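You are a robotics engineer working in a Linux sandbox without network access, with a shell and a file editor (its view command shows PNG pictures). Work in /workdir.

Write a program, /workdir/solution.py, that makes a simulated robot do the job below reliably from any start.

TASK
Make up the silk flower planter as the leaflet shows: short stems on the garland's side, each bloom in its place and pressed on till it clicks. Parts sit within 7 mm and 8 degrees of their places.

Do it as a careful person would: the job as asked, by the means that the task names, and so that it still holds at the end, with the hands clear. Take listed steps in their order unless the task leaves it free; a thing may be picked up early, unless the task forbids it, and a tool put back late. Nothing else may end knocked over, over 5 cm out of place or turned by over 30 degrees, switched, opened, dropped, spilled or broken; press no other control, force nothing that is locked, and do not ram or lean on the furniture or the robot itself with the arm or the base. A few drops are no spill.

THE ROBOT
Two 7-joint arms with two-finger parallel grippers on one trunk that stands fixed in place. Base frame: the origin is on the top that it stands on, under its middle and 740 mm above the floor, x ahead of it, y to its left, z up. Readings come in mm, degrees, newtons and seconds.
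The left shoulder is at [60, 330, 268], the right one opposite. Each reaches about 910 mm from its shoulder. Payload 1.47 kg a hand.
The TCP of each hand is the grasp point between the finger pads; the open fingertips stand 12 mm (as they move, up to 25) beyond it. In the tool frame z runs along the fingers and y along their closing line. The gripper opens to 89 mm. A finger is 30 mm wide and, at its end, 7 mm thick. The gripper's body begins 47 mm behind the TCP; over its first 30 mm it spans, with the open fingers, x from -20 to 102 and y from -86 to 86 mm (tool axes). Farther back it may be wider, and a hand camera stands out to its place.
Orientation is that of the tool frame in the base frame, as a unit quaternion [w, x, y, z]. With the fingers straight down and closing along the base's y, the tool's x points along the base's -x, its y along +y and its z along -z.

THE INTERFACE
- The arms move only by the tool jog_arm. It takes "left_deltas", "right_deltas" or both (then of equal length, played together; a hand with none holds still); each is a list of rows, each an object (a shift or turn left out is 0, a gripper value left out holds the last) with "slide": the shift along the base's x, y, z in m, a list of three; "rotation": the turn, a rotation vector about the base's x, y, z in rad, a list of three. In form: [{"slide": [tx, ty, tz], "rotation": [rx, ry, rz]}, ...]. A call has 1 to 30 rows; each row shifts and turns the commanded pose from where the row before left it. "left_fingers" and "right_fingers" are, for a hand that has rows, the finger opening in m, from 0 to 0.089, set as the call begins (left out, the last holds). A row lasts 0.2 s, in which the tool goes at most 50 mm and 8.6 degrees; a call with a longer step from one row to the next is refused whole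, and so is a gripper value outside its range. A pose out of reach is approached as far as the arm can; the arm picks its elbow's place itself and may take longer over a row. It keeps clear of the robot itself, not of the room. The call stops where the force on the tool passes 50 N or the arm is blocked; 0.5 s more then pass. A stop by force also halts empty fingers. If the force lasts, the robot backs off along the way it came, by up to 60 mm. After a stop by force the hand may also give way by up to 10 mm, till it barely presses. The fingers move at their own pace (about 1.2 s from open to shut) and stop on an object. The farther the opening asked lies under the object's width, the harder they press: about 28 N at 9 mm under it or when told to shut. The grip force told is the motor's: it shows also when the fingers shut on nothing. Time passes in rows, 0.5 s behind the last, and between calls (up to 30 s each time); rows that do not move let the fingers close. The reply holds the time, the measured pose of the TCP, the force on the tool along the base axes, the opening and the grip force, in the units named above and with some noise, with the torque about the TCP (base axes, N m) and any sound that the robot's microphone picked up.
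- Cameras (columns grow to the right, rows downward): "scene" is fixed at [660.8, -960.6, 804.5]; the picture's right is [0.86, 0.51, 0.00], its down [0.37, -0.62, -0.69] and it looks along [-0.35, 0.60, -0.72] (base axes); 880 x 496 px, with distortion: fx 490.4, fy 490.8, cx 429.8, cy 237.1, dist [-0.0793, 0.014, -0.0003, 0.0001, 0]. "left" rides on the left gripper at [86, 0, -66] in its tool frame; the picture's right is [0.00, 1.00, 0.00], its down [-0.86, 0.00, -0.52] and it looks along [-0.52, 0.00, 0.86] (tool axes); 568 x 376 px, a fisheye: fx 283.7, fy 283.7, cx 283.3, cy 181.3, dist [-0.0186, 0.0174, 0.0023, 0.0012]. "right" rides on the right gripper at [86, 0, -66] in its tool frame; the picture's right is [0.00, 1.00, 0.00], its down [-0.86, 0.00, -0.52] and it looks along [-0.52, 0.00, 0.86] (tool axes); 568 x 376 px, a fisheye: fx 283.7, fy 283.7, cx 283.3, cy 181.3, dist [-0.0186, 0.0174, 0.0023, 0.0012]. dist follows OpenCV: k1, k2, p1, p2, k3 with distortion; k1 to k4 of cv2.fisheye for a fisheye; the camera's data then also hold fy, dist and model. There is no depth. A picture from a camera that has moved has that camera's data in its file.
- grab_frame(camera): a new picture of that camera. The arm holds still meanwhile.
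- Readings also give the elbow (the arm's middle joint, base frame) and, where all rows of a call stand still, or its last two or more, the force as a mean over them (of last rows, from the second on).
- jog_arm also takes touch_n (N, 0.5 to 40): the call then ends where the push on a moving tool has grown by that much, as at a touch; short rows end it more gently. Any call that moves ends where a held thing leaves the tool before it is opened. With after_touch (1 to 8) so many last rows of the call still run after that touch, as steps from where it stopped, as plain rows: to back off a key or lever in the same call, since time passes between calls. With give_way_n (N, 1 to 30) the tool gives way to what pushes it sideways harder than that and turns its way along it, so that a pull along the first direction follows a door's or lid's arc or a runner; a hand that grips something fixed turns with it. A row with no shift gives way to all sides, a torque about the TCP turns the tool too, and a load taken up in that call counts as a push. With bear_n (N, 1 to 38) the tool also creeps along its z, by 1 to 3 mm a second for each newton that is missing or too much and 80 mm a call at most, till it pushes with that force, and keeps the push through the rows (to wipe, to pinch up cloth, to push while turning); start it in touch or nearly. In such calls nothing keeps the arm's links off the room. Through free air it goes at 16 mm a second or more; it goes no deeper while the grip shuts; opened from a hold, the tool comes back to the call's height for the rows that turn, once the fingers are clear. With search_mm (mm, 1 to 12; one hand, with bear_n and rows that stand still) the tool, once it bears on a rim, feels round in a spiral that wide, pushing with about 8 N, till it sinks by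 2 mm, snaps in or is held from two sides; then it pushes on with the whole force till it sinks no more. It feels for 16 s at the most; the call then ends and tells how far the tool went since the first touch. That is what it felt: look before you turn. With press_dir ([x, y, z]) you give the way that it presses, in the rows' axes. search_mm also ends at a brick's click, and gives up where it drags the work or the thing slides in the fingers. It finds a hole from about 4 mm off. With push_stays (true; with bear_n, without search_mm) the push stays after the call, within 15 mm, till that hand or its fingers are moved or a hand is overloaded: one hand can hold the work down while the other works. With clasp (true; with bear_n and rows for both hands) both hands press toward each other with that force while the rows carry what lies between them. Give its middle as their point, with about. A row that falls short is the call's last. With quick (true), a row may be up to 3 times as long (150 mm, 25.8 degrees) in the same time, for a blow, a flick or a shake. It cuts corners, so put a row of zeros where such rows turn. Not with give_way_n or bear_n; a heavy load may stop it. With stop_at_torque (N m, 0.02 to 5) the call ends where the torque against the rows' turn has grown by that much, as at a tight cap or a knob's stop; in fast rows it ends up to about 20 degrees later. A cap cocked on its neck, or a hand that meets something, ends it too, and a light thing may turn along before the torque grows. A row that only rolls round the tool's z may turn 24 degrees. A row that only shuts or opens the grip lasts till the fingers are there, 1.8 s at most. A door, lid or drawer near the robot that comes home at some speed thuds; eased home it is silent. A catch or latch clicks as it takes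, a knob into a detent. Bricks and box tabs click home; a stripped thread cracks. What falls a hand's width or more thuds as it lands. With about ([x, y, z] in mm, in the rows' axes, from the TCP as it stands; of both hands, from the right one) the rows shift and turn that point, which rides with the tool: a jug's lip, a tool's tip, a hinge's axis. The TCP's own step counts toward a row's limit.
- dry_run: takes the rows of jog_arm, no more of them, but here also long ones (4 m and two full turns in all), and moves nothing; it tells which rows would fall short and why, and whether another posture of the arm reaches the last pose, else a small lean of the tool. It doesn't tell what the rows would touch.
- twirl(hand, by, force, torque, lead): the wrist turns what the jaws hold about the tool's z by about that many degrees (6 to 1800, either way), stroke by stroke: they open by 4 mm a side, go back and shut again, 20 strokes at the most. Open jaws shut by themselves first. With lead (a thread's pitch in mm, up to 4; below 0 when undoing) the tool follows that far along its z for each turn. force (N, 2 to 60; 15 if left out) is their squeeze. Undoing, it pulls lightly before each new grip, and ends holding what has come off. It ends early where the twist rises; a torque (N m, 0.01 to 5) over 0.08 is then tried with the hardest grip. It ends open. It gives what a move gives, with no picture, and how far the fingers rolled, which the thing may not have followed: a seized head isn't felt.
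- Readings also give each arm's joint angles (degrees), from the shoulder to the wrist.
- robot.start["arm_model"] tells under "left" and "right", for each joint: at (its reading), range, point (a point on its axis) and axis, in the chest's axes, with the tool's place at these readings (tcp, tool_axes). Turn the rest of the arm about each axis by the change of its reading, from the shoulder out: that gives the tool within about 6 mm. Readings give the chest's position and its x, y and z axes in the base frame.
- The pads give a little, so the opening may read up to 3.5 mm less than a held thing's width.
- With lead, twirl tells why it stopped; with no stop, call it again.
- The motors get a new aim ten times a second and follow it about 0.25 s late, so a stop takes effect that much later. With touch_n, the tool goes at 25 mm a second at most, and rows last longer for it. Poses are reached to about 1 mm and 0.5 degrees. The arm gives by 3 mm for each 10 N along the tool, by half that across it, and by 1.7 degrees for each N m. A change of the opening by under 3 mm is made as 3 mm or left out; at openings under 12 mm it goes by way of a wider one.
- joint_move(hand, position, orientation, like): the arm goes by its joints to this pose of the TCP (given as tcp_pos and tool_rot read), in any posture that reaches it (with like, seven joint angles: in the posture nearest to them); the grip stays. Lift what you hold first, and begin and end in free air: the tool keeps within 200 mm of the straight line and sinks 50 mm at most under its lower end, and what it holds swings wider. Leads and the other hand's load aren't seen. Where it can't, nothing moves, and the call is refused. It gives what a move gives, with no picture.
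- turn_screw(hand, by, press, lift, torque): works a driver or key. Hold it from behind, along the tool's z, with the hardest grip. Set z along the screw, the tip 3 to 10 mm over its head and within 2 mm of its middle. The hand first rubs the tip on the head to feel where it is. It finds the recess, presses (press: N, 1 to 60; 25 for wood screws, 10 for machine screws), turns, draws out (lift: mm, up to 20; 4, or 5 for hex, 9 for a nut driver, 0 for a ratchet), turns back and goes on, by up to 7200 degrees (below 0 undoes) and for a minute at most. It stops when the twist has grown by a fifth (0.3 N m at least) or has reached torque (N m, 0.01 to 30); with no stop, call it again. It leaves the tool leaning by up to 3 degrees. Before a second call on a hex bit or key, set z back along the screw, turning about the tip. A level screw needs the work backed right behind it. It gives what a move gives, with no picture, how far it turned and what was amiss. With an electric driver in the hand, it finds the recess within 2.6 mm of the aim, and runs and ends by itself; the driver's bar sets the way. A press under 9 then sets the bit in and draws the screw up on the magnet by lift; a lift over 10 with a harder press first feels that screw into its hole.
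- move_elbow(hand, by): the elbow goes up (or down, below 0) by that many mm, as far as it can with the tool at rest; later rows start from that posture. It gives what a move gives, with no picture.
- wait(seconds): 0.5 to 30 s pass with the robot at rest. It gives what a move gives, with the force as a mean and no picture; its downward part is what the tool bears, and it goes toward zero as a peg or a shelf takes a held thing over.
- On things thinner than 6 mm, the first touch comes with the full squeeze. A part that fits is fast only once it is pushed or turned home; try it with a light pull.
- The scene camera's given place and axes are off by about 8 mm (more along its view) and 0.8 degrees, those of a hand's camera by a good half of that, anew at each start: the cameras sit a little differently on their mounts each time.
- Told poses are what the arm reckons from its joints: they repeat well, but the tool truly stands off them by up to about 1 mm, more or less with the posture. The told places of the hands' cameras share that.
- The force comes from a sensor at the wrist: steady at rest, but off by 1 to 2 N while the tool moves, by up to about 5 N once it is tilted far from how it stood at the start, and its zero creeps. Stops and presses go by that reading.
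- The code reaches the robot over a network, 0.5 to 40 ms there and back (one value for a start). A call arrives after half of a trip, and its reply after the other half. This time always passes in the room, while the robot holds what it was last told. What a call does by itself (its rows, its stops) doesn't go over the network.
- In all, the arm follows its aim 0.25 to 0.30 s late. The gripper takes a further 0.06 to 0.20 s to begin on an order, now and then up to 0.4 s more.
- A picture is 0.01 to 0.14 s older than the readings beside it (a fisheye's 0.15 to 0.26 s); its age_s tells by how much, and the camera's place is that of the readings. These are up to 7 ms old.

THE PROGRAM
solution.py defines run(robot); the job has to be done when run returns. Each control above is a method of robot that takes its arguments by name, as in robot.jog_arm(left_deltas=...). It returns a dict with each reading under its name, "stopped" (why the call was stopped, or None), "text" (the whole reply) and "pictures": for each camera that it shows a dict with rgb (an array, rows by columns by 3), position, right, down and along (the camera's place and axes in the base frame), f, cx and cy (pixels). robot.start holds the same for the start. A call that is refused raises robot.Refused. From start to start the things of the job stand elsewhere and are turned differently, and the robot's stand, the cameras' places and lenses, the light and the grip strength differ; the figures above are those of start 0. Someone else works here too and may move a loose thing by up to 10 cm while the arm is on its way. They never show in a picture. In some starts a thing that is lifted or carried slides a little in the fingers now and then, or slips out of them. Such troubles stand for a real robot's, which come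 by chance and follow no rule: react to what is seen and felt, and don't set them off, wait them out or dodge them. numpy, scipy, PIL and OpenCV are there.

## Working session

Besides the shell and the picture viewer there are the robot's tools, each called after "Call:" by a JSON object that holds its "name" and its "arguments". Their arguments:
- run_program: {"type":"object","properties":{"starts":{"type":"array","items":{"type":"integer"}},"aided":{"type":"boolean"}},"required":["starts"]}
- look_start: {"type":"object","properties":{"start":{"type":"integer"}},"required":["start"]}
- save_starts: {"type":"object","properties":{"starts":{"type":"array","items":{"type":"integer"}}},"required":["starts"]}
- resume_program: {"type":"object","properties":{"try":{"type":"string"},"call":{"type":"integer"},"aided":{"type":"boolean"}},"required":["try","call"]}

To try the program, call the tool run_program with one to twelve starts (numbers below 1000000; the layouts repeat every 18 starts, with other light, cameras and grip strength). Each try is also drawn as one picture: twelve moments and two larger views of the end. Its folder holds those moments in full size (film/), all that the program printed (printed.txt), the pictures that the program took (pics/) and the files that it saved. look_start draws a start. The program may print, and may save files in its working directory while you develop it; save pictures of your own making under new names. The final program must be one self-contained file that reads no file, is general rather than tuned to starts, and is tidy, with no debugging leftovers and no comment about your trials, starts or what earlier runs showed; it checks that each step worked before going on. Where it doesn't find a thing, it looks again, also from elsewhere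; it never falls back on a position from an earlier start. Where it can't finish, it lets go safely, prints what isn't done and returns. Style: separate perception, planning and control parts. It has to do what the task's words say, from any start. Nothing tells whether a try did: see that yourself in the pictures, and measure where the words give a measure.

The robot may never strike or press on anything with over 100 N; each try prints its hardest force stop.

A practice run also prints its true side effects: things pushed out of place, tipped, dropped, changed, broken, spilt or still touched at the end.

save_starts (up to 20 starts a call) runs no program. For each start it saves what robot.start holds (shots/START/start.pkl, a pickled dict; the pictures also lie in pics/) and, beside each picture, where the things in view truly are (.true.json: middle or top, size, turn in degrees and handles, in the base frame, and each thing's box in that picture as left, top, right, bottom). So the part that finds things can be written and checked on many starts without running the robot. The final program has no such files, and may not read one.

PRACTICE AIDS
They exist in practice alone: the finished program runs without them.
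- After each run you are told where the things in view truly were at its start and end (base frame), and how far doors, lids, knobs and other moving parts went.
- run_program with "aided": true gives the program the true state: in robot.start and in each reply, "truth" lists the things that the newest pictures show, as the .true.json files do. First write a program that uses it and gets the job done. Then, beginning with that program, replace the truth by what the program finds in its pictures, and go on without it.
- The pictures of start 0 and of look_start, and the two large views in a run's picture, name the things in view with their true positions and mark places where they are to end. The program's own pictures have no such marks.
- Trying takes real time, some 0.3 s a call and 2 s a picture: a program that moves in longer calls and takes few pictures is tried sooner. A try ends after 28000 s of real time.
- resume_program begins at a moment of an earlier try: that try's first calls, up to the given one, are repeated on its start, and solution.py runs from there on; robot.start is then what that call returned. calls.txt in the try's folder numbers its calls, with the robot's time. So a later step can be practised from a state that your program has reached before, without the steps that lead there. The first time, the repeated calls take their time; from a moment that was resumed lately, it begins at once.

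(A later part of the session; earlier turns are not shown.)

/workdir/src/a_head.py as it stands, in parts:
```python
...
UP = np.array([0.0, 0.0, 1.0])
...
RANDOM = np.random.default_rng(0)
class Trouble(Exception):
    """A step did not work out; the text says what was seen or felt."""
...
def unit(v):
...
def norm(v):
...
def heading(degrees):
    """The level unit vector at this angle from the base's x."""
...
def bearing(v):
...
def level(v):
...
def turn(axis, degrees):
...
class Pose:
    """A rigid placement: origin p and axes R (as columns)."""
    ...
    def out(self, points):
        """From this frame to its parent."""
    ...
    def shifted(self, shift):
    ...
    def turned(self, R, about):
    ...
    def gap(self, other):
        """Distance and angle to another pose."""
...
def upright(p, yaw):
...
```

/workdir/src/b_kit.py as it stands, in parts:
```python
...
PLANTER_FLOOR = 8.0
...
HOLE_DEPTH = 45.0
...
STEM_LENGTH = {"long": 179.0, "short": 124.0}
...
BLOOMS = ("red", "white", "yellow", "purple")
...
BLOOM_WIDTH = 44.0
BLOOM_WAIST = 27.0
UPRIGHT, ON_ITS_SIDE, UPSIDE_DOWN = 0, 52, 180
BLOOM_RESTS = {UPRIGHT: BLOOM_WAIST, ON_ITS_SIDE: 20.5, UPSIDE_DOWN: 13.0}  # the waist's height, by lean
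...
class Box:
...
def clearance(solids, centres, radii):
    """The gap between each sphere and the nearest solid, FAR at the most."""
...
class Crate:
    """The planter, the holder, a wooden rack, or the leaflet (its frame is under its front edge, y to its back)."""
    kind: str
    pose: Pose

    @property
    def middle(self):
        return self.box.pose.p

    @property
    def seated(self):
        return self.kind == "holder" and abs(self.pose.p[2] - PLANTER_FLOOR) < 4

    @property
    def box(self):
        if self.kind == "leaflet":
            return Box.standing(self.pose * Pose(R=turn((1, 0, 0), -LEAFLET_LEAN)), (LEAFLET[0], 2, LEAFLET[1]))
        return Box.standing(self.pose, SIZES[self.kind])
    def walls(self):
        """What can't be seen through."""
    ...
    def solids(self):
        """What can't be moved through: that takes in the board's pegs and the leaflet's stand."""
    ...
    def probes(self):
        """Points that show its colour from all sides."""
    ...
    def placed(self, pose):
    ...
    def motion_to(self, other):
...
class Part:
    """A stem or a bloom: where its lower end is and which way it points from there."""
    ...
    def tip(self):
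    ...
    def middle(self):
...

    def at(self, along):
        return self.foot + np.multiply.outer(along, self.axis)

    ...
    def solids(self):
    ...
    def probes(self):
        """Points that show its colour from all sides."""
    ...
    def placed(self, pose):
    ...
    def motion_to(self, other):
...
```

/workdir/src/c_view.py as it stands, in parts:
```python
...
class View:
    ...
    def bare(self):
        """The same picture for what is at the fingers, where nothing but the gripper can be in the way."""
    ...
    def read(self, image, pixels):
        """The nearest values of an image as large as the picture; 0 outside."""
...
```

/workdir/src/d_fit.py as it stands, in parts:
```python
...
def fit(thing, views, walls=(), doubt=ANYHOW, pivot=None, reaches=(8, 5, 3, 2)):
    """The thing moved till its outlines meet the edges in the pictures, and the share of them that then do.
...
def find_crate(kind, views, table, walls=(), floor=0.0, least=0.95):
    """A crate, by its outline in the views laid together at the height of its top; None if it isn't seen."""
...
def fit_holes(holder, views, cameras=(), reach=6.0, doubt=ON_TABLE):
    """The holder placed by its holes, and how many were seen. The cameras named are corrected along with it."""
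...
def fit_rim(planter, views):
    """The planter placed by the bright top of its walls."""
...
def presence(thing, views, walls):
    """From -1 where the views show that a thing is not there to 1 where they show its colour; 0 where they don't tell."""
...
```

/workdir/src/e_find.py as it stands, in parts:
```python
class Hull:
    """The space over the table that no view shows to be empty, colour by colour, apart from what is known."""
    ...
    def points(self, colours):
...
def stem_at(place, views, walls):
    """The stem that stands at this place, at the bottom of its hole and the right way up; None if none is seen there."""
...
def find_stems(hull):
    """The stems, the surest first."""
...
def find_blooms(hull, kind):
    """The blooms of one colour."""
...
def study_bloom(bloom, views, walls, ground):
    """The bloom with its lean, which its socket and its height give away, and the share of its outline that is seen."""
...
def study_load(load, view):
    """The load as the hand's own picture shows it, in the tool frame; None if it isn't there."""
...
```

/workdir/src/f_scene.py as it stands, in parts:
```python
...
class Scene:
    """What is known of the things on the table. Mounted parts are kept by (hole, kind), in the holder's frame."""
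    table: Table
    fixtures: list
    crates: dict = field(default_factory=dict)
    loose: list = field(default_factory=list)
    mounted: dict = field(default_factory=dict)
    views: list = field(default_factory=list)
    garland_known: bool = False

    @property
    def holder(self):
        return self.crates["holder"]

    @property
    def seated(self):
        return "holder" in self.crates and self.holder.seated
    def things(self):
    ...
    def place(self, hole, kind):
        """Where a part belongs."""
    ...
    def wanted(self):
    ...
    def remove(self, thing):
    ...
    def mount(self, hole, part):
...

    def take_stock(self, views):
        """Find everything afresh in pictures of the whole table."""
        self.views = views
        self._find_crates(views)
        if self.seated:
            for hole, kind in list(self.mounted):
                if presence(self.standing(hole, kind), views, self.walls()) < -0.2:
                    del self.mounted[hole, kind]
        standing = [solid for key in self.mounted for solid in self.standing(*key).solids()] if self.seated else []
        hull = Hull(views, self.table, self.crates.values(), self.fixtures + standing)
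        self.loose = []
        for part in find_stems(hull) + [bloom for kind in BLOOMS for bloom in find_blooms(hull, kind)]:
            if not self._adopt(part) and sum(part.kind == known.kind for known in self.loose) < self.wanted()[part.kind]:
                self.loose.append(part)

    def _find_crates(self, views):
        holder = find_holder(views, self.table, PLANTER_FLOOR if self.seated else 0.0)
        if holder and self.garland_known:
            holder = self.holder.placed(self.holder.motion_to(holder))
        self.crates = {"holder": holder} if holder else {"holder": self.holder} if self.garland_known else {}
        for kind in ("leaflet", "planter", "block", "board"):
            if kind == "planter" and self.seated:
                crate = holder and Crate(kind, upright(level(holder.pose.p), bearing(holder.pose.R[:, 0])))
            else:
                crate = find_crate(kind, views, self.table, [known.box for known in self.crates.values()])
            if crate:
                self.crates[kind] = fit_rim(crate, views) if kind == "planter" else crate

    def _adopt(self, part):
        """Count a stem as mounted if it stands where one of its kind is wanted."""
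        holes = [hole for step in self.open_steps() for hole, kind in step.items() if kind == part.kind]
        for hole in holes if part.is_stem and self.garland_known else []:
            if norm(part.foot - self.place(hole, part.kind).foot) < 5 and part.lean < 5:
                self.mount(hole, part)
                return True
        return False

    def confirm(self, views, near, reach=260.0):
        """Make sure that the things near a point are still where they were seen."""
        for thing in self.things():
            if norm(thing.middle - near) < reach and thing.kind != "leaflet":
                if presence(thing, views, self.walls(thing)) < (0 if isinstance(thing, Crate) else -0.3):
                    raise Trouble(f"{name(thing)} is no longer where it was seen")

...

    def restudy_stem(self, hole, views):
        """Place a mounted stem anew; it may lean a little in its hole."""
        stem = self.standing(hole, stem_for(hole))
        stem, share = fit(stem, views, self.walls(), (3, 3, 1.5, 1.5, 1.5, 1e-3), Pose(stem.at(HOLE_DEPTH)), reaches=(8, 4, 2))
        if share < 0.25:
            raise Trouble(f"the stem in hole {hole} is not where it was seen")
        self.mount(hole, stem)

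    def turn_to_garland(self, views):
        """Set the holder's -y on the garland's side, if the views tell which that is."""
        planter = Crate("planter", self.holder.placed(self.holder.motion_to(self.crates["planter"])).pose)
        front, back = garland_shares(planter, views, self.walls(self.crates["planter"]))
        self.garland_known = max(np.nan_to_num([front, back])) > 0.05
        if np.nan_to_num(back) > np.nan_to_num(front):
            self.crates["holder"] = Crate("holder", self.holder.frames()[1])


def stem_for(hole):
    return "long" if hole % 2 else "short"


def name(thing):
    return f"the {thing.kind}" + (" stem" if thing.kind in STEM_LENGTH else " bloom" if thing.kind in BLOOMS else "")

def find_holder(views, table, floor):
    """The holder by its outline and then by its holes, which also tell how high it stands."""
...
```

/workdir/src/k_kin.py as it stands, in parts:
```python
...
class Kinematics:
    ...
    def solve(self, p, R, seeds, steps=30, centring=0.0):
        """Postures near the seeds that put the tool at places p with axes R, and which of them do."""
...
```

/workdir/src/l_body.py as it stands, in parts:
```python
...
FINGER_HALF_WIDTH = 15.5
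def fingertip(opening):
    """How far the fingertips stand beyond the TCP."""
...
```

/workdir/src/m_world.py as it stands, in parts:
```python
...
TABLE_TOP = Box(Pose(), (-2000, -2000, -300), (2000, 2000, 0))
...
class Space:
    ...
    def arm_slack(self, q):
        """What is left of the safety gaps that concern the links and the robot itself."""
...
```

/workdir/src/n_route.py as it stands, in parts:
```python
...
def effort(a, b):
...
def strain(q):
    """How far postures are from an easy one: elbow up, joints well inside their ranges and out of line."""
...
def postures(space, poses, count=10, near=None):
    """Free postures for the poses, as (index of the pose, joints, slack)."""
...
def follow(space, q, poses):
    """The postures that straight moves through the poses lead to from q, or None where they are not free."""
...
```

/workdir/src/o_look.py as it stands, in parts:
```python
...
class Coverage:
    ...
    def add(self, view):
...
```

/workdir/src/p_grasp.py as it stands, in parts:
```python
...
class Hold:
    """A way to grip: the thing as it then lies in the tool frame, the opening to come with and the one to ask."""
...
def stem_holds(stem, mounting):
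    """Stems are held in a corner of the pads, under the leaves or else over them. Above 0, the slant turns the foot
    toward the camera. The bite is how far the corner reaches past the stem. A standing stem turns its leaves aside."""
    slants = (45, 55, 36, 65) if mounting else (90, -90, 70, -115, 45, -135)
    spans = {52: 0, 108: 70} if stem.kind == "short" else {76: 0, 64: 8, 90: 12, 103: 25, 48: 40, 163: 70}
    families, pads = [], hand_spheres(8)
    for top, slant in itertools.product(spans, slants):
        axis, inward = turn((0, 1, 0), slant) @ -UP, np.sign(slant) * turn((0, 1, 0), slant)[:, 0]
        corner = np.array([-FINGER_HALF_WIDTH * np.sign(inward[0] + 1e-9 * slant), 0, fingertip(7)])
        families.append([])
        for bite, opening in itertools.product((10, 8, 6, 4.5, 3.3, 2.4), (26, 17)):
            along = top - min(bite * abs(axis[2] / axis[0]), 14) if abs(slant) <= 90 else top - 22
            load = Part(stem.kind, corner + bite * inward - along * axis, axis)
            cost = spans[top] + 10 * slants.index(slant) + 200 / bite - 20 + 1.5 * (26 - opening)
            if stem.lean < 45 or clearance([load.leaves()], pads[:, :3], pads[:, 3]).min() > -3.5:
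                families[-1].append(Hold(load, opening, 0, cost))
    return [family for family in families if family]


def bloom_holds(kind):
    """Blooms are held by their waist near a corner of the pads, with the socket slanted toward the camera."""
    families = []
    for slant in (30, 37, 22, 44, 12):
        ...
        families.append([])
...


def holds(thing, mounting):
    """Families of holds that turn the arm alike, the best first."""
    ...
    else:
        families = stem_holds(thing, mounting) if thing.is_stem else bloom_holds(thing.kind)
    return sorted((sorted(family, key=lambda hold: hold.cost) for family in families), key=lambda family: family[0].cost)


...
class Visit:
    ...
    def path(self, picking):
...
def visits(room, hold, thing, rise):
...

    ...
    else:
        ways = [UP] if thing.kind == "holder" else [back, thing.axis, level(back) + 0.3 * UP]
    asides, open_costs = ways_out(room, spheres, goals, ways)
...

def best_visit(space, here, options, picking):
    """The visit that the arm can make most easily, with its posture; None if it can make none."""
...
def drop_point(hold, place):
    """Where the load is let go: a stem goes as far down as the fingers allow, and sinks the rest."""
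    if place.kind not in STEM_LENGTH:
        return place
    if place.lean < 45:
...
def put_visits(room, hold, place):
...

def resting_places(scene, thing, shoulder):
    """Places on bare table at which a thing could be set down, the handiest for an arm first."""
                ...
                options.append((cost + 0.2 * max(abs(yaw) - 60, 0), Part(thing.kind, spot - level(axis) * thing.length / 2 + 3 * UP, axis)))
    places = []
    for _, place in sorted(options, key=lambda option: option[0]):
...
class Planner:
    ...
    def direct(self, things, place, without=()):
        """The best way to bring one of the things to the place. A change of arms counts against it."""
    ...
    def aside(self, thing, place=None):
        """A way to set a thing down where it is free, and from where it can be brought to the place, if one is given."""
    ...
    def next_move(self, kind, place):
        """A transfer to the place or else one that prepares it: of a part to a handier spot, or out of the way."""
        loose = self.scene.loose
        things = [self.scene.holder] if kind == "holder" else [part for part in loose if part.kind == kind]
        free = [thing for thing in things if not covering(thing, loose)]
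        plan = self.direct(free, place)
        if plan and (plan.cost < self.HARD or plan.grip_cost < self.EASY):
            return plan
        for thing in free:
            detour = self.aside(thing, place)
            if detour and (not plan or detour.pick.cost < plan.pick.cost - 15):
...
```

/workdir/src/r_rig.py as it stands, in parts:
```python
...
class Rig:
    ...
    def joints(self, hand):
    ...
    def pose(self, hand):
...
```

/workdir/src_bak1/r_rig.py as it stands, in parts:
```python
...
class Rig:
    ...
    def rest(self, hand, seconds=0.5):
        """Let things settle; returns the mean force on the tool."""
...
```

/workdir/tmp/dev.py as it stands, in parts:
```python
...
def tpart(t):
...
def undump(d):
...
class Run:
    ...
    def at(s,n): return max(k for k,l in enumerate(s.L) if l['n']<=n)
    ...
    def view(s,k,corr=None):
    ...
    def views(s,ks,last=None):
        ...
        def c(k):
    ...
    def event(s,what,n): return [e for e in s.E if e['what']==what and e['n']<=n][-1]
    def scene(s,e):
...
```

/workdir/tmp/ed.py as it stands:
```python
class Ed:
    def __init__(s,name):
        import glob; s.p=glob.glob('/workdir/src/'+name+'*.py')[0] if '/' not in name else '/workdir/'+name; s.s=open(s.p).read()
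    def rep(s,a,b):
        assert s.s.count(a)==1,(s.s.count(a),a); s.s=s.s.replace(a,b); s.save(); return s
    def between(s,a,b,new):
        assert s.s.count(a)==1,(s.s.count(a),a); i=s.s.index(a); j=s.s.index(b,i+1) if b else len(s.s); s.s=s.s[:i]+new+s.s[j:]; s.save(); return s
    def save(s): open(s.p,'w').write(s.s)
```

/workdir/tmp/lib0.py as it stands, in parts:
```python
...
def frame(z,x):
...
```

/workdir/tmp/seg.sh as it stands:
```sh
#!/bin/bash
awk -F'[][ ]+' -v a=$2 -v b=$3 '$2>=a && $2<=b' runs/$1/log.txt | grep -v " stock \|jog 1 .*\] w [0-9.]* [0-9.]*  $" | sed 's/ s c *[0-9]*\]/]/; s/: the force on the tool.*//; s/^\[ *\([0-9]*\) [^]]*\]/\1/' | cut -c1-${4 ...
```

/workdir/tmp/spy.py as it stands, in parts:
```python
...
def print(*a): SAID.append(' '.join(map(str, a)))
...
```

```bash
cd /workdir && cat > tmp/e1.py <<'EOF'
exec(open('/workdir/tmp/ed.py').read())
e=Ed('e_')
e.between('def stem_at(','def find_stems(','''def stem_at(place, views, walls):
    """The stem that stands at this place; None if none is seen there, or one that stands higher or upside down."""
    rivals = [place, Part(place.kind, place.tip, -UP)] + [place.placed(Pose(rise * UP)) for rise in (12, 22, 32)]
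    stems, shares = zip(*(fit(stem, views, walls, (2, 2, 2, 1.2, 1.2, 1e-3), Pose(place.at(HOLE_DEPTH)), reaches=(6, 4, 2))
                          for stem in rivals))
    global DBG; DBG=np.round(shares,2)
    return stems[0] if shares[0] > 0.35 and np.argmax(shares) == 0 else None


''')
EOF
python3 tmp/e1.py
cat > tmp/t11.py <<'EOF'
exec(open('/workdir/tmp/dev.py').read())
for nm in sys.argv[1:]:
    R=Run(nm); out=[]
    for e in R.E:
        if e['what']=='check_stem':
            ks=[k for k in range(e['pics'],min(e['pics']+2,len(R.L)))]
            sc=R.scene(e); V=R.views(ks); pl=sc.place(e['hole'],stem_for(e['hole'])); s=stem_at(pl,V,sc.walls()); a=DBG
            low=[stem_at(pl.placed(Pose(-d*UP)),V,sc.walls()) is not None for d in (9,17,27)]
            out.append(f"{e['n']}:{a[0]:.2f}/{a[1:].max():.2f}"+('' if s else '!')+''.join('x' if l else '' for l in low))
    print(nm,' '.join(out),flush=True)
    for e in R.E:
        if e['what']=='stock' and any(c[0]=='holder' and abs(c[1][2]-8)<4 for c in e['crates']) and e['n']<720:
            sc=R.scene(e); V=R.views(e['views']); T=[t for v in V for t in v.truth or [] if t['name'].endswith('stem')]; out=[]
            for h in range(6):
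                pl=sc.place(h,stem_for(h)); s=stem_at(pl,V,sc.walls()); there=any(norm(np.array(t['centre'])-pl.middle)<9 for t in T)
                out.append(f"{'Y' if there else 'n'}{'Y' if s else 'n'}{DBG[0]:.2f}/{DBG[1:].max():.2f}"+('b' if any(k[0]==h and k[1] in BLOOMS for k in sc.mounted) else ''))
            print('   stock',e['n'],len(V),' '.join(out),flush=True)
EOF
(python3 tmp/t11.py 021_start{19,21,23,25,26} > tmp/o1.txt 2>&1 &  python3 tmp/t11.py 021_start{29,30,32,33,34,35} > tmp/o2.txt 2>&1; wait); cat tmp/o1.txt tmp/o2.txt
```

```text
021_start19 213:0.83/0.62 321:0.82/0.65 364:0.78/0.63 408:0.62/0.45 519:0.75/0.53 558:0.57/0.41
   stock 176 10 nn0.00/0.04 nn0.05/0.04 nn0.00/0.04 nn0.03/0.04 nn0.00/0.00 nn0.00/0.00
   stock 282 10 nn0.02/0.03 nn0.03/0.03 nn0.00/0.00 nn0.05/0.05 nn0.02/0.03 YY0.57/0.53
   stock 479 10 nn0.00/0.04 YY0.45/0.42 nn0.04/0.03 YY0.47/0.46 YY0.38/0.35 YY0.51/0.49
021_start21 149:0.83/0.66 188:0.81/0.65 250:0.82/0.65 294:0.72/0.57 335:0.59/0.38 449:0.73/0.40 523:0.75/0.49
   stock 400 10 YY0.36/0.35 YY0.49/0.43 Yn0.35/0.31 YY0.48/0.43 nn0.06/0.06 YY0.58/0.52
   stock 493 10 YY0.38/0.35 YY0.47/0.44 Yn0.29/0.28 Yn0.49/0.50 YY0.39/0.32 YY0.55/0.54
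021_start23 145:0.80/0.58 184:0.78/0.56 224:0.81/0.63 268:0.74/0.51 307:0.72/0.51 346:0.74/0.47
   stock 441 10 YY0.41/0.38 YY0.39/0.39b YY0.36/0.36 Yn0.34/0.35 Yn0.37/0.41 YY0.41/0.40
   stock 537 10 YY0.38/0.38 Yn0.32/0.31b Yn0.33/0.28 YY0.51/0.45 YY0.38/0.36 YY0.47/0.45
   stock 593 10 nn0.31/0.38 nY0.36/0.35b nY0.36/0.36 nY0.42/0.41 nn0.33/0.33 nY0.44/0.43
   stock 679 10 Yn0.29/0.35 Yn0.28/0.30b Yn0.31/0.37 Yn0.35/0.32 Yn0.34/0.35 Yn0.43/0.44
021_start25 224:0.75/0.66 260:0.82/0.61 302:0.83/0.64 392:0.62/0.42 430:0.70/0.49 507:0.19/0.24! 1101:0.64/0.43
   stock 356 10 nn0.18/0.25 YY0.55/0.52 nn0.11/0.11 YY0.45/0.42 nn0.07/0.12 YY0.61/0.52
   stock 551 10 YY0.38/0.36 YY0.56/0.54 YY0.38/0.38 YY0.49/0.47 nn0.13/0.18 YY0.55/0.48
   stock 576 15 Yn0.39/0.40 YY0.58/0.56 YY0.40/0.38 YY0.50/0.46 nn0.15/0.16 YY0.51/0.41
   stock 608 22 YY0.45/0.41 YY0.63/0.58 YY0.46/0.39 YY0.57/0.53 nn0.13/0.14 YY0.58/0.54
   stock 636 27 YY0.44/0.41 YY0.64/0.58 YY0.48/0.42 YY0.59/0.55 nn0.13/0.15 YY0.59/0.55
   stock 675 10 YY0.42/0.41 YY0.59/0.55 YY0.46/0.44 YY0.61/0.53 nn0.25/0.18 YY0.61/0.52
   stock 694 15 YY0.42/0.41 YY0.59/0.55 YY0.47/0.43 YY0.52/0.47 nn0.19/0.18 YY0.53/0.48
021_start26 145:0.74/0.54 186:0.84/0.65 225:0.83/0.65 266:0.70/0.53 312:0.71/0.48 362:0.59/0.35
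021_start29 146:0.81/0.68 184:0.79/0.68 223:0.79/0.60 265:0.63/0.46 306:0.54/0.41 354:0.59/0.39
021_start30 145:0.84/0.62 185:0.76/0.60 227:0.82/0.62 266:0.69/0.48 307:0.61/0.43 372:0.75/0.56
   stock 497 10 YY0.39/0.31 Yn0.32/0.31b YY0.43/0.38 YY0.50/0.46 YY0.41/0.33 YY0.50/0.46
021_start32 156:0.79/0.63 252:0.80/0.66 434:0.82/0.62 474:0.67/0.47 516:0.70/0.43 565:0.69/0.49
   stock 216 10 nn0.00/0.00 YY0.60/0.55 nn0.09/0.10 nn0.04/0.05 nn0.00/0.01 nn0.02/0.03
   stock 374 10 nn0.00/0.00 Yn0.49/0.49 nn0.00/0.06 Yn0.48/0.50 nn0.04/0.03 nn0.04/0.04
   stock 392 15 nn0.00/0.00 Yn0.48/0.49 nn0.03/0.07 Yn0.52/0.52 nn0.05/0.05 nn0.04/0.04
   stock 695 10 YY0.51/0.47 YY0.41/0.38b YY0.42/0.37 YY0.54/0.50b Yn0.34/0.34 YY0.61/0.60
021_start33 143:0.80/0.67 220:0.82/0.67 263:0.72/0.56 308:0.70/0.50 348:0.69/0.54 389:0.73/0.50 467:0.75/0.53
   stock 187 10 nn0.13/0.17 YY0.67/0.63 nn0.07/0.06 nn0.06/0.06 nn0.00/0.00 nn0.00/0.02
   stock 434 10 YY0.37/0.31 YY0.53/0.50 YY0.46/0.39 YY0.51/0.47 YY0.46/0.40 YY0.66/0.56
021_start34 201:0.76/0.63 241:0.81/0.62 282:0.79/0.58 334:0.67/0.41 602:0.71/0.46 639:0.61/0.38 679:0.73/0.48
   stock 169 10 nn0.03/0.01 nn0.00/0.02 nn0.00/0.00 nn0.00/0.02 nn0.00/0.00 nn0.00/0.00
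   stock 381 10 Yn0.33/0.31 YY0.43/0.39 nn0.03/0.07 Yn0.38/0.38 nn0.07/0.07 YY0.44/0.42
   stock 424 10 Yn0.30/0.30 YY0.49/0.46 nn0.10/0.09 Yn0.41/0.45 nn0.10/0.14 YY0.49/0.48
   stock 478 10 Yn0.30/0.30 YY0.49/0.44 nn0.13/0.11 YY0.45/0.41 nn0.03/0.06 YY0.49/0.45
   stock 568 10 Yn0.32/0.28 YY0.51/0.48 nn0.05/0.06 YY0.44/0.43 nn0.00/0.02 YY0.52/0.49
021_start35 143:0.80/0.66 180:0.83/0.60 298:0.79/0.62 338:0.70/0.47 378:0.57/0.49 421:0.69/0.50
   stock 261 10 nn0.10/0.12 Yn0.42/0.43 nn0.14/0.15 YY0.48/0.43 nn0.11/0.11 nn0.03/0.05
   stock 706 10 Yn0.16/0.17b Yn0.31/0.29b Yn0.23/0.19b Yn0.30/0.24b YY0.37/0.31 YY0.47/0.40b
```

```bash
cd /workdir && cat > tmp/e1.py <<'EOF'
exec(open('/workdir/tmp/ed.py').read())
e=Ed('e_')
e.between('def stem_at(','def find_stems(','''def stem_at(place, views, walls):
    """The stem in a hole, where it may also stand too high or upside down, and the share of its outline that is seen."""
    rivals = [place, Part(place.kind, place.tip, -UP)] + [place.placed(Pose(rise * UP)) for rise in (12, 22, 32)]
    return max((fit(stem, views, walls, (2, 2, 2, 1.2, 1.2, 1e-3), Pose(place.at(HOLE_DEPTH)), reaches=(6, 4, 2))
                for stem in rivals), key=lambda found: found[1])


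''')
f=Ed('f_')
f.rep('''    """What is known of the things on the table. Mounted parts are kept by (hole, kind), in the holder's frame."""''',
'''    """What is known of the things on the table. Mounted parts are kept by (hole, kind), in the holder's frame.

    A hole is unchecked from when a stem is brought to it till it has been looked at closely."""''')
f.rep('''    views: list = field(default_factory=list)
''','''    unchecked: set = field(default_factory=set)
    views: list = field(default_factory=list)
''')
f.between('    def take_stock(','    def confirm(','''    def take_stock(self, views):
        """Find everything afresh in pictures of the whole table."""
        self.views = views
        self._find_crates(views)
        for hole in self.unchecked:
            self.mount(hole, self.place(hole, stem_for(hole)))
        for hole, kind in list(self.mounted):
            part = self.standing(hole, kind)
            if presence(part, views, self.walls()) < -0.2 or hole in self.unchecked and stem_at(part, views, self.walls())[1] < 0.25:
                del self.mounted[hole, kind]
        standing = [solid for key in self.mounted for solid in self.standing(*key).solids()]
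        hull = Hull(views, self.table, self.crates.values(), self.fixtures + standing)
        self.loose = []
        for part in find_stems(hull) + [bloom for kind in BLOOMS for bloom in find_blooms(hull, kind)]:
            ground = self.ground(part.middle)
            if not part.is_stem and part.middle[2] - ground < BLOOM_WAIST - 4:
                part, _ = study_bloom(part, views, self.walls(), ground)
            if sum(part.kind == known.kind for known in self.loose) < self.wanted()[part.kind]:
                self.loose.append(part)

    def _find_crates(self, views):
        if self.garland_known:
            self._follow_planter(views)
        else:
            holder = find_holder(views, self.table, PLANTER_FLOOR if self.seated else 0.0)
            self.crates = {"holder": holder} if holder else {}
        for kind in ("leaflet", "planter", "block", "board"):
            if kind == "planter" and self.seated:
                crate = Crate(kind, upright(level(self.holder.pose.p), bearing(self.holder.pose.R[:, 0])))
            else:
                crate = find_crate(kind, views, self.table, [known.box for known in self.crates.values()])
            if crate:
                self.crates[kind] = fit_rim(crate, views) if kind == "planter" else crate

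    def _follow_planter(self, views):
        """Keep the seated holder where it is known to be, unless the views show it elsewhere."""
        holder, count = fit_holes(self.holder, views)
        if count < 8:
            holder = find_crate("holder", views, self.table, floor=PLANTER_FLOOR, least=0.6) or self.holder
            holder = self.holder.placed(self.holder.motion_to(fit_holes(holder, views, reach=14)[0]))
        distance, angle = holder.pose.gap(self.holder.pose)
        self.crates = {"holder": holder if distance > 6 or angle > 3 else self.holder}

''')
f.between('    def restudy_stem(','    def turn_to_garland(','''    def restudy_stem(self, hole, views):
        """Place a mounted stem anew; it may lean a little in its hole."""
        stem = self.standing(hole, stem_for(hole))
        blooms = [Box(Pose(part.middle), [-17] * 3, [17] * 3) for part in self.things() if part.kind in BLOOMS]
        stem, share = fit(stem, views, self.walls() + blooms, (2, 2, 1.5, 1, 1, 1e-3), Pose(stem.at(HOLE_DEPTH)), reaches=(6, 3, 2))
        if share < 0.25:
            raise Trouble(f"the stem in hole {hole} is not where it was seen")
        self.mount(hole, stem)

    def check_hole(self, hole, views):
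        """Count the stem in a hole as mounted if close pictures show it at the bottom, and else as loose."""
        place = self.place(hole, stem_for(hole))
        stem, share = stem_at(place, views, self.walls())
        self.unchecked.remove(hole)
        del self.mounted[hole, place.kind]
        if share < 0.35:
            raise Trouble(f"no stem is seen standing in hole {hole}")
        if abs(stem.tip[2] - place.tip[2]) < 5:
            self.mount(hole, stem)
        else:
            self.add(stem)

''')
EOF
python3 tmp/e1.py
cat > tmp/t12.py <<'EOF'
exec(open('/workdir/tmp/dev.py').read())
for nm in sys.argv[1:]:
    R=Run(nm); out=[]; prev=None
    for e in R.E:
        if e['what']=='restudy_stem':
            sc=R.scene(e); ks=e['views']; V=R.views(ks[:2]) if len(ks)<=2 else R.views(ks[:-3])+[R.view(ks[-1]).bare()]*3
            was=sc.standing(e['hole'],stem_for(e['hole']))
            try: sc.restudy_stem(e['hole'],V)
            except Trouble: out.append(f"{e['n']}:T"); continue
            s=sc.standing(e['hole'],stem_for(e['hole']))
            ts=[tpart(t) for v in V for t in (v.truth or []) if t['name'].endswith('stem')]
            out.append(f"{e['n']}:{norm(s.tip-was.tip):.1f}")
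    print(nm,' '.join(out),flush=True)
EOF
(python3 tmp/t12.py 021_start{19,21,23,26} > tmp/o1.txt 2>&1 &  python3 tmp/t12.py 021_start{29,30,32,33,34,35} > tmp/o2.txt 2>&1; wait); cat tmp/o1.txt tmp/o2.txt; tmp/seg.sh 021_start30 420 460
```

```text
021_start19 586:1.2 590:0.1 626:0.4 630:0.2 667:2.3 671:0.2 707:0.9 711:0.6 750:1.8 754:0.4 792:0.4 796:0.7
021_start21 554:2.7 558:0.4 594:1.2 598:0.3 631:1.8 635:0.1 672:1.5 676:1.4 723:3.9 727:0.2 771:0.7 778:0.1
021_start23 375:2.9 379:0.2 470:1.2 474:0.2 617:0.8 621:0.6 724:0.5 728:0.4 843:3.7 847:0.3 935:4.4 939:0.2 1025:4.2 1029:0.5
021_start26 392:0.3 396:0.2 437:1.9 441:0.3 477:1.0 481:0.4 517:1.8 521:0.6 562:3.5 567:0.7 608:0.2 612:0.3
021_start29 384:4.1 388:0.5 425:4.5 429:0.2 466:4.1 470:0.2 511:2.3 515:0.2 552:0.9 557:0.6 598:0.7 602:0.3
021_start30 400:4.2 404:0.1 439:0.4 443:6.7 527:14.3 531:0.4 565:1.1 569:0.3 605:1.5 609:0.5 648:1.1 652:0.2 751:1.7 756:0.9 856:2.1 861:0.5 1002:2.1 1078:2.2 1084:0.9 1175:T
021_start32 597:1.8 601:0.6 639:0.6 643:0.1 719:2.1 723:0.1 806:3.6 810:0.2 897:1.2 901:0.1 986:1.2 990:0.1
021_start33 497:1.8 501:0.2 537:1.7 541:0.8 577:3.8 581:0.4 617:4.2 621:0.2 664:2.7 670:0.2 712:1.8 716:0.1
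021_start34 709:3.2 713:0.2 750:4.0 754:0.9 790:1.5 794:0.1 829:2.0 833:0.5 870:0.3 876:0.1 922:0.2 926:0.2
021_start35 451:0.6 455:0.1 489:2.9 493:0.1 528:0.5 532:0.3 571:1.5 575:0.3 636:1.9 641:0.6 740:1.3 745:0.6
424 restudy white moved [-1.   0.6 -0.9] err mid [-0.8  0.1 -0.7] foot [-0.8  0.1 -0.7] tip [-0.8  0.1 -0.7] lean 0.0/0
429    jog 9 [257.9 -41.5  33.8] F [-0.1  0.  -0.3] w 61.6 0.1  
432 picked left white [248.2 -39.9  26.3] -> [338.4 225.  220.9] mount True cost 0+4+5 open 62 w 44.0
439 load dfoot [-0.7  0.1 -0.5] dang 0.4 | err mid [-0.4 -0.3  0. ] foot [-1.5 -0.7  0.1] tip [ 0.7  0.2 -0. ] lean 9.1/8
439 stem 3 err mid [ 6.3 -5.9 -0.1] foot [ 1.7 -3.1  0.1] tip [10.8 -8.8 -0.2] lean 3.4/0
443 load dfoot [ 0.2  0.2 -0.2] dang 0.5 | err mid [-0.6  0.2  0.1] foot [-0.4  0.1  0.1] tip [-0.8  0.2  0.1] lean 0.8/1
443 stem 3 err mid [ 6.5 -5.1  3. ] foot [ 0.6 -3.5  3.2] tip [12.4 -6.8  2.8] lean 3.9/0
445    jog 9 [357.2 218.8 235. ] F [-0.3  0.1 -0.4] w 44.0 25.2  
459 TROUBLE the white bloom does not click ['run', 'run', 'advance', 'press_bloom', 'press']
```

```bash
cd /workdir && cat > tmp/e1.py <<'EOF'
exec(open('/workdir/tmp/ed.py').read())
p=Ed('p_')
p.rep('''    spans = {52: 0, 108: 70} if stem.kind == "short" else {76: 0, 64: 8, 90: 12, 103: 25, 48: 40, 163: 70}
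''','''    bites = (10, 8, 6, 4.5, 3.3) if mounting else (10, 8, 6, 4.5, 3.3, 2.4)
    spans = {52: 0, 108: 70} if stem.kind == "short" else {76: 0, 64: 8, 90: 12, 103: 25, **({} if mounting else {48: 40, 163: 70})}
''')
p.rep("itertools.product((10, 8, 6, 4.5, 3.3, 2.4), (26, 17))","itertools.product(bites, (26, 17))")
p.between('def bloom_holds(','def holds(','''def bloom_holds(bloom):
    """Blooms are held by their waist near a corner of the pads, with the socket slanted toward the camera.

    One that is upside down is held from far aside, so that it can be laid on its side."""
    families, slants = [], (-141, 116, -146) if bloom.overturned else (30, 37, 22, 44, 12)
    for slant in slants:
        axis = turn((0, 1, 0), slant) @ -UP
        families.append([])
        for inset, opening in itertools.product((11, 7), (62, 53)):
            point = np.array([(inset - FINGER_HALF_WIDTH) * np.sign(slant), 0, fingertip(BLOOM_WIDTH) - inset])
            cost = 5 * slants.index(slant) + 3 * (11 - inset) + 1.5 * (62 - opening)
            families[-1].append(Hold(Part(bloom.kind, point - BLOOM_WAIST * axis, axis), opening, 35, cost))
    return families


''')
p.rep("else bloom_holds(thing.kind)","else bloom_holds(thing)")
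p.rep('''[back, thing.axis, level(back) + 0.3 * UP]''','''[back, thing.axis if thing.lean < 60 else UP, level(back) + 0.3 * UP]''')
p.rep('''    """Where the load is let go: a stem goes as far down as the fingers allow, and sinks the rest."""
    if place.kind not in STEM_LENGTH:
''','''    """Where the load is let go. A stem goes as far down as the fingers allow, and sinks the rest.
    A bloom that is to lie on its side is turned far enough to roll the rest of the way."""
    if place.kind in BLOOMS and place.lean > 45:
        return place.placed(Pose().turned(turn(np.cross(UP, place.axis), 76 - place.lean), place.middle).shifted(5.5 * UP))
    if place.kind not in STEM_LENGTH:
''')
p.between('def resting_places(','    places = []','''def resting_ways(thing, spot, outward):
    """The ways in which a thing can rest at a spot, each with its cost for an arm that comes along this bearing."""
    if thing.kind in BLOOMS and not thing.overturned:
        return [(0, Part(thing.kind, spot, UP))]
    ways = []
    for yaw in range(-180, 180, 45):
        if thing.kind == "holder":
            ways.append((0, Crate("holder", upright(spot, outward + yaw))))
        elif thing.is_stem:
            axis = unit(heading(outward + 180 + yaw) + 18 / (thing.length - 42) * UP)
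            ways.append((0.2 * max(abs(yaw) - 60, 0), Part(thing.kind, spot - level(axis) * thing.length / 2 + 3 * UP, axis)))
        else:
            axis = turn(heading(outward + 90 + yaw), ON_ITS_SIDE) @ UP
            ways.append((RANDOM.uniform(0, 20) + 0.1 * abs(yaw), Part(thing.kind, spot + BLOOM_RESTS[ON_ITS_SIDE] * UP - BLOOM_WAIST * axis, axis)))
    return ways


def resting_places(scene, thing, shoulder):
    """Places on bare table at which a thing could be set down, the handiest for an arm first."""
    spots = scene.table.points(45.0).reshape(-1, 3)
    spots = spots[scene.table.holds(spots, 110) & (np.abs(norm(spots - level(shoulder)) - 440) < 230) & (spots[:, 0] > 100)]
    room, options = scene.room([thing]) + scene.fixtures, []
    for spot in spots[clearance(room, spots + 15 * UP, 0.0) > 40]:
        far = 0.1 * abs(norm(spot - level(shoulder)) - 470) + 0.08 * norm(spot - thing.middle)
        options += [(far + cost, place) for cost, place in resting_ways(thing, spot, bearing(spot - shoulder))]
''')
p.rep('''        loose = self.scene.loose
        things =''','''        loose = self.scene.loose
        for part in loose:
            if min(solid.distance(part.probes()).min() for solid in place.solids() if not isinstance(solid, Foliage)) < 4:
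                plan = part.kind == kind and self.direct([part], place) or self.aside(part)
                if not plan:
                    raise Trouble(f"{name(part)} is in the way of {name(place)}")
                return plan
        things =''')
Ed('b_').rep('''    def at(self, along):''','''    @property
    def overturned(self):
        return self.lean > 110

    def at(self, along):''')
EOF
python3 tmp/e1.py
cat > tmp/q.py <<'EOF'
exec(open('/workdir/tmp/dev.py').read())
R=Run('021_start19')
for n in (243,440):
    e=R.event('plan',n); sc=R.scene(e); k=R.at(n); v=R.view(k); hand=v.cam; rig=R.rig; place=undump(e['place'])
    th=min([p for p in sc.loose if p.kind==place.kind],key=lambda p:norm(p.middle-undump(R.event('restudy',n)['thing']).middle)); sc.remove(th)
    ld=rig.loads[hand]; ld2=study_load(ld,v) or ld; print(ld.foot,ld.axis,ld2.foot,ld2.axis)
    space=rig.space(hand,sc.room()+[TABLE_TOP])
    for l in (ld,ld2):
      for op in (26,17):
        hold=Hold(l,op,0,0); P=put_visits(sc.room(),hold,place)
        print(n,op,len(P),[round(p.cost) for p in P][:20],[ (lambda b: b and round(b.cost))(best_visit(space,rig.joints(hand),P,False)) for _ in range(6)])
EOF
python3 tmp/q.py;  tmp/seg.sh 021_start19 213 243;  tmp/seg.sh 021_start19 408 440
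```

```text
[41.44  0.04 45.24] [-0.91 -0.   -0.42] [41.54  0.35 45.6 ] [-0.9  -0.   -0.43]
243 26 26 [68, 35, 31, 32, 34, 34, 32, 32, 33, 40, 58, 36, 29, 36, 43, 47, 101, 69, 50, 35] [41, 41, 44, 41, 42, 44]
243 17 26 [71, 37, 32, 32, 34, 34, 33, 32, 34, 42, 61, 40, 33, 37, 47, 47, 101, 69, 50, 35] [44, 44, None, 44, 44, 45]
243 26 26 [68, 35, 31, 32, 34, 34, 32, 32, 33, 39, 56, 35, 29, 36, 42, 46, 97, 67, 48, 35] [40, 40, 40, 40, 43, 48]
243 17 26 [71, 37, 32, 32, 34, 34, 32, 32, 34, 41, 59, 38, 33, 37, 46, 46, 97, 67, 48, 35] [44, 44, 50, 47, 44, 44]
[20.82  0.01 49.98] [-0.7   0.   -0.71] [20.85  0.08 49.76] [-0.71  0.   -0.71]
440 26 13 [55, 32, 26, 26, 26, 27, 29, 30, 31, 30, 29, 27, 27] [None, None, None, 43, 45, None]
440 17 14 [59, 34, 30, 29, 29, 29, 30, 31, 32, 31, 30, 29, 29, 48] [59, 59, 58, 59, 59, 47]
440 26 13 [53, 31, 26, 26, 26, 27, 29, 30, 31, 30, 29, 27, 27] [43, 41, 44, None, None, None]
440 17 14 [57, 34, 30, 29, 29, 29, 30, 31, 32, 31, 30, 30, 29, 49] [59, 59, 59, 59, 46, 43]
219 stem stands 5 err mid [ 4.3  3.8 -0.5] foot [ 4.5  4.3 -0.5] tip [ 4.   3.4 -0.5] lean 0.3/0
219 PLAN right long [296.1 172.5   9.7] -> [ 347.5 -250.   114.1] mount True cost 43+8+42 open 26
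226 restudy long moved [-0.6  0.1  0.7] err mid [-0.5 -0.4 -6.6] foot [-177.8  -21.9   -6.2] tip [176.8  21.1  -7.1] lean 86.3/86
231    jog 9 [261.4 168.6  31.6] F [-0.1  0.4  0.4] w 25.9 0.1  
234 picked right long [295.5 172.6  10.4] -> [ 347.5 -250.   114.1] mount True cost 51+6+40 open 26 w 6.0
243 load dfoot [0.1 0.3 0.5] dang 0.5 | err mid [ 1.2 -0.6 -6.2] foot [-113.8   95.3   -6.8] tip [116.3 -96.6  -5.6] lean 58.6/59
243 holder err [-0.7  0.1 -0. ] yaw -0.02 tilt 0.0/0
243 TROUBLE the long stem can't be brought to its place as it is held ['run', 'run', 'advance', 'plant_stem', 'bring']
415 stem stands 4 err mid [-1.4 -3.4 -0.6] foot [-1.6 -3.4 -0.6] tip [-1.2 -3.4 -0.6] lean 0.2/0
415 PLAN right short [390.1 -71.6  11.1] -> [ 295.9 -243.4   86.9] mount True cost 13+16+47 open 26
423 restudy short moved [-0.6 -0.2  0.2] err mid [-1.5 -3.8 -0.7] foot [68.1 43.3 -0.6] tip [-71.2 -50.9  -0.8] lean 83.1/83
428    jog 9 [403.3 -74.8  30.2] F [-0.7  0.   0.2] w 25.6 0.1  
431 picked right short [389.5 -71.8  11.3] -> [ 295.9 -243.4   86.9] mount True cost 5+14+45 open 26 w 7.9
440 load dfoot [ 0.1  0.1 -0.3] dang 0.4 | err mid [-1.5 -4.   1.9] foot [30.6  6.5  2.6] tip [-33.7 -14.5   1.2] lean 40.0/39
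440 holder err [ 0.3 -0.8  0.3] yaw 0.32 tilt 0.0/0
440 TROUBLE the short stem can't be brought to its place as it is held ['run', 'run', 'advance', 'plant_stem', 'bring']
```

```bash
cd /workdir && cat >> tmp/q.py <<'EOF'
hold=Hold(ld,26,0,0); options=put_visits(sc.room(),hold,place); here=rig.joints(hand)
for _ in range(4):
    t0=time.time()
    index,q,slack=postures(space,[v.path(False)[0] for v in options],6,here); t1=time.time()
    costs = np.array([options[k].cost for k in index]) + 0.5 * strain(q) + 0.08 * effort(q, here) + np.maximum(15 - slack, 0)
    print(len(q),'%.2f'%(t1-t0),''.join('Y' if follow(space,q[k],options[index[k]].path(False)[1:]) is not None else '.' for k in np.argsort(costs)),'%.2f'%(time.time()-t1))
for k in np.argsort(costs)[:6]:
    o=options[index[k]]; qq=q[k]; out=[]
    for pose in o.path(False):
        qq,ok=space.arm.solve(pose.p,pose.R,qq[None],steps=20); qq=qq[0]; out.append(f"{qq.round().astype(int).tolist()} {ok[0]} {space.arm_slack(qq[None])[0]:.0f}")
    print(' | '.join(out))
EOF
python3 tmp/q.py | tail -10
```

```text
6 0.01 .Y.... 0.04
5 0.01 ..Y.. 0.03
5 0.01 ..... 0.03
6 0.01 ...... 0.04
[-29, -52, 3, 170, 47, 79, 62] True 13 | [-26, -42, 5, 175, 53, 67, 51] True -3 | [-24, -33, 6, 176, 59, 60, 44] True -5 | [-35, -27, -4, 172, 44, 65, 37] True 7
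[-20, -53, -4, 170, 43, 75, 66] True 11 | [-17, -42, -4, 176, 48, 62, 55] True -5 | [-14, -33, -5, 176, 54, 55, 47] True -7 | [-25, -28, -14, 172, 39, 62, 41] True 5
[-19, -53, -5, 170, 42, 74, 67] True 11 | [-16, -42, -6, 176, 48, 62, 56] True -5 | [-13, -33, -7, 177, 53, 55, 48] True -8 | [-24, -29, -16, 172, 39, 61, 41] True 5
[-15, -53, -10, 171, 39, 72, 69] True 10 | [-11, -43, -11, 176, 44, 59, 58] True -6 | [-7, -34, -13, 177, 50, 52, 50] True -9 | [-18, -30, -22, 173, 36, 59, 44] True 4
[-15, -53, -10, 171, 39, 72, 69] True 10 | [-11, -43, -11, 176, 44, 59, 58] True -6 | [-7, -34, -13, 177, 50, 52, 50] True -9 | [-18, -30, -22, 173, 36, 59, 44] True 4
[0, -58, -24, 172, 27, 65, 79] True 6 | [4, -48, -30, 178, 30, 52, 68] True -11 | [10, -40, -35, 179, 34, 44, 60] True -14 | [-2, -36, -42, 174, 23, 54, 54] True 1
```

```bash
cd /workdir && tmp/seg.sh 021_start35 650 668 260; tmp/seg.sh 021_start25 78 92 260; tmp/seg.sh 021_start34 334 440 200; grep -h REFUSED runs/021*/log.txt | cut -c18-90 | sed 's/\[.*//' | sort | uniq -c
```

```text
654    jog 1 [332.8 295.9 175.3] F [-0.1  0.9 18.3] w 44.9 23.4  ['heard: snap']
657 PLAN right yellow [127.4 177.1  29.9] -> [282.1 218.8 165.9] mount True cost 20+11+41 open 62
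660 REFUSED joint_move it found no way there; nothing moved [68. 34.  0. 76. 36. 85. 21.] [35.5  0.5  7.6 70.8 18.5 68.4 34.8]
661 REFUSED joint_move it found no way there; nothing moved [68. 34.  0. 76. 36. 85. 21.] [54.1 17.3  1.7 73.3 26.8 76.7 28.5]
662 REFUSED joint_move it found no way there; nothing moved [68. 34.  0. 76. 36. 85. 21.] [62.9 25.4 -1.7 75.  32.5 81.1 24. ]
663 REFUSED joint_move it found no way there; nothing moved [68. 34.  0. 76. 36. 85. 21.] [64.1 29.9  1.  75.3 33.4 82.7 23.2]
665 TROUBLE the right hand came to a stop 16 mm from its aim ['inspect', 'travel', '<genexpr>', '_swing', 'glide']
81 load d [-0.  -0.4 -0.4] 0.0 | err [0.2 0.5 0.4] yaw -0.23 tilt 11.2/11
85 load d [-0.1 -0.2  0.3] 0.0 | err [-0.2  1.   0.1] yaw -0.14 tilt 0.1/0
86    jog 3 [334.2 276.1 140.1] F [-0.3  0.1 -1.4] w 56.0 23.3  
87    jog 7 [332.8 276.5 128.8] F [ 0.1  0.  -1.2] w 56.0 24.1  
88    jog 8 [328.5 270.6 127.5] F [-0.1  0.  -1.3] w 56.0 23.9 stopped in row 8 (left hand)
90    jog 8 [332.8 277.  119.8] F [-0.3  0.  -0.1] w 56.0 23.8 stopped in row 4 (left hand)
91    jog 2 [334.3 275.6 121.1] F [-0.1 -0.1 -1.1] w 56.0 24.0 stopped in row 2 (left hand)
91 TROUBLE the left hand came to a stop 15 mm from its aim ['advance', 'seat_holder', 'enter_planter', 'glide']
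341 TROUBLE the short stem does not stand at the bottom of hole 0 ['run', 'advance', 'plant_stem', 'check_stem']
386 TROUBLE the right arm finds no free way ['run', 'run', 'survey', 'sweep', 'travel']
424 PLAN left short [388.9 349.1  84.1] -> [543.8 275.9  16.3] mount False cost 0+60+7 open 26
432 restudy short moved [-2.1  1.1  0.9] err mid [-15.2   0.1  -2. ] foot [ -1.4   3.4 120.4] tip [ -29.    -3.2 -124.4] lean 166.9/1
439    jog 9 [404.1 384.  125.5] F [1.7 0.4 2.2] w 25.9 0.1 stopped in row 3 (left hand)
439 TROUBLE the fingers came to a stop 26 mm short of the short stem ['advance', 'pick', 'grip']
      2  REFUSED joint_move it found no way there; nothing moved 
     15 REFUSED joint_move it found no way there; nothing moved 
```

```bash
cd /workdir && ls runs/021_start25 | head; grep -n "" runs/021_start25/calls.txt | sed -n '86,93p' | cut -c1-600; sed -n '/^\[ 8[89]\|^\[ 9[01]/p' runs/021_start25/log.txt; grep -n "" runs/021_start35/calls.txt | sed -n '660,668p' | cut -c1-420
```

```text
calls.txt
data.pkl
film
film.png
log.txt
pics
printed.txt
solution.py
86:86 117.0 s jog_arm
87:87 119.0 s jog_arm
88:88 121.3 s jog_arm
89:89 122.4 s jog_arm
90:90 123.6 s jog_arm
91:91 124.6 s jog_arm
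92:92 128.3 s jog_arm
93:93 129.3 s wait
[ 88  121s c 13]    jog 8 [328.5 270.6 127.5] F [-0.1  0.  -1.3] w 56.0 23.9 stopped in row 8 (left hand): the force on the tool changed by as much 
[ 89  122s c 13]    jog 1 [333.1 276.  120.1] F [-0.1  0.4  0.8] w 56.0 23.6  
[ 90  124s c 13]    jog 8 [332.8 277.  119.8] F [-0.3  0.  -0.1] w 56.0 23.8 stopped in row 4 (left hand): the force on the tool changed by as much 
[ 91  125s c 13]    jog 2 [334.3 275.6 121.1] F [-0.1 -0.1 -1.1] w 56.0 24.0 stopped in row 2 (left hand): the force on the tool changed by as much 
[ 91  125s c 13] TROUBLE the left hand came to a stop 15 mm from its aim ['advance', 'seat_holder', 'enter_planter', 'glide']
660:660 973.6 s joint_move
661:661 975.6 s joint_move
662:662 976.6 s joint_move
663:663 978.4 s joint_move
664:664 981.1 s jog_arm
665:665 981.9 s jog_arm
666:666 983.0 s wait
667:667 983.0 s grab_frame
668:668 986.6 s joint_move
```

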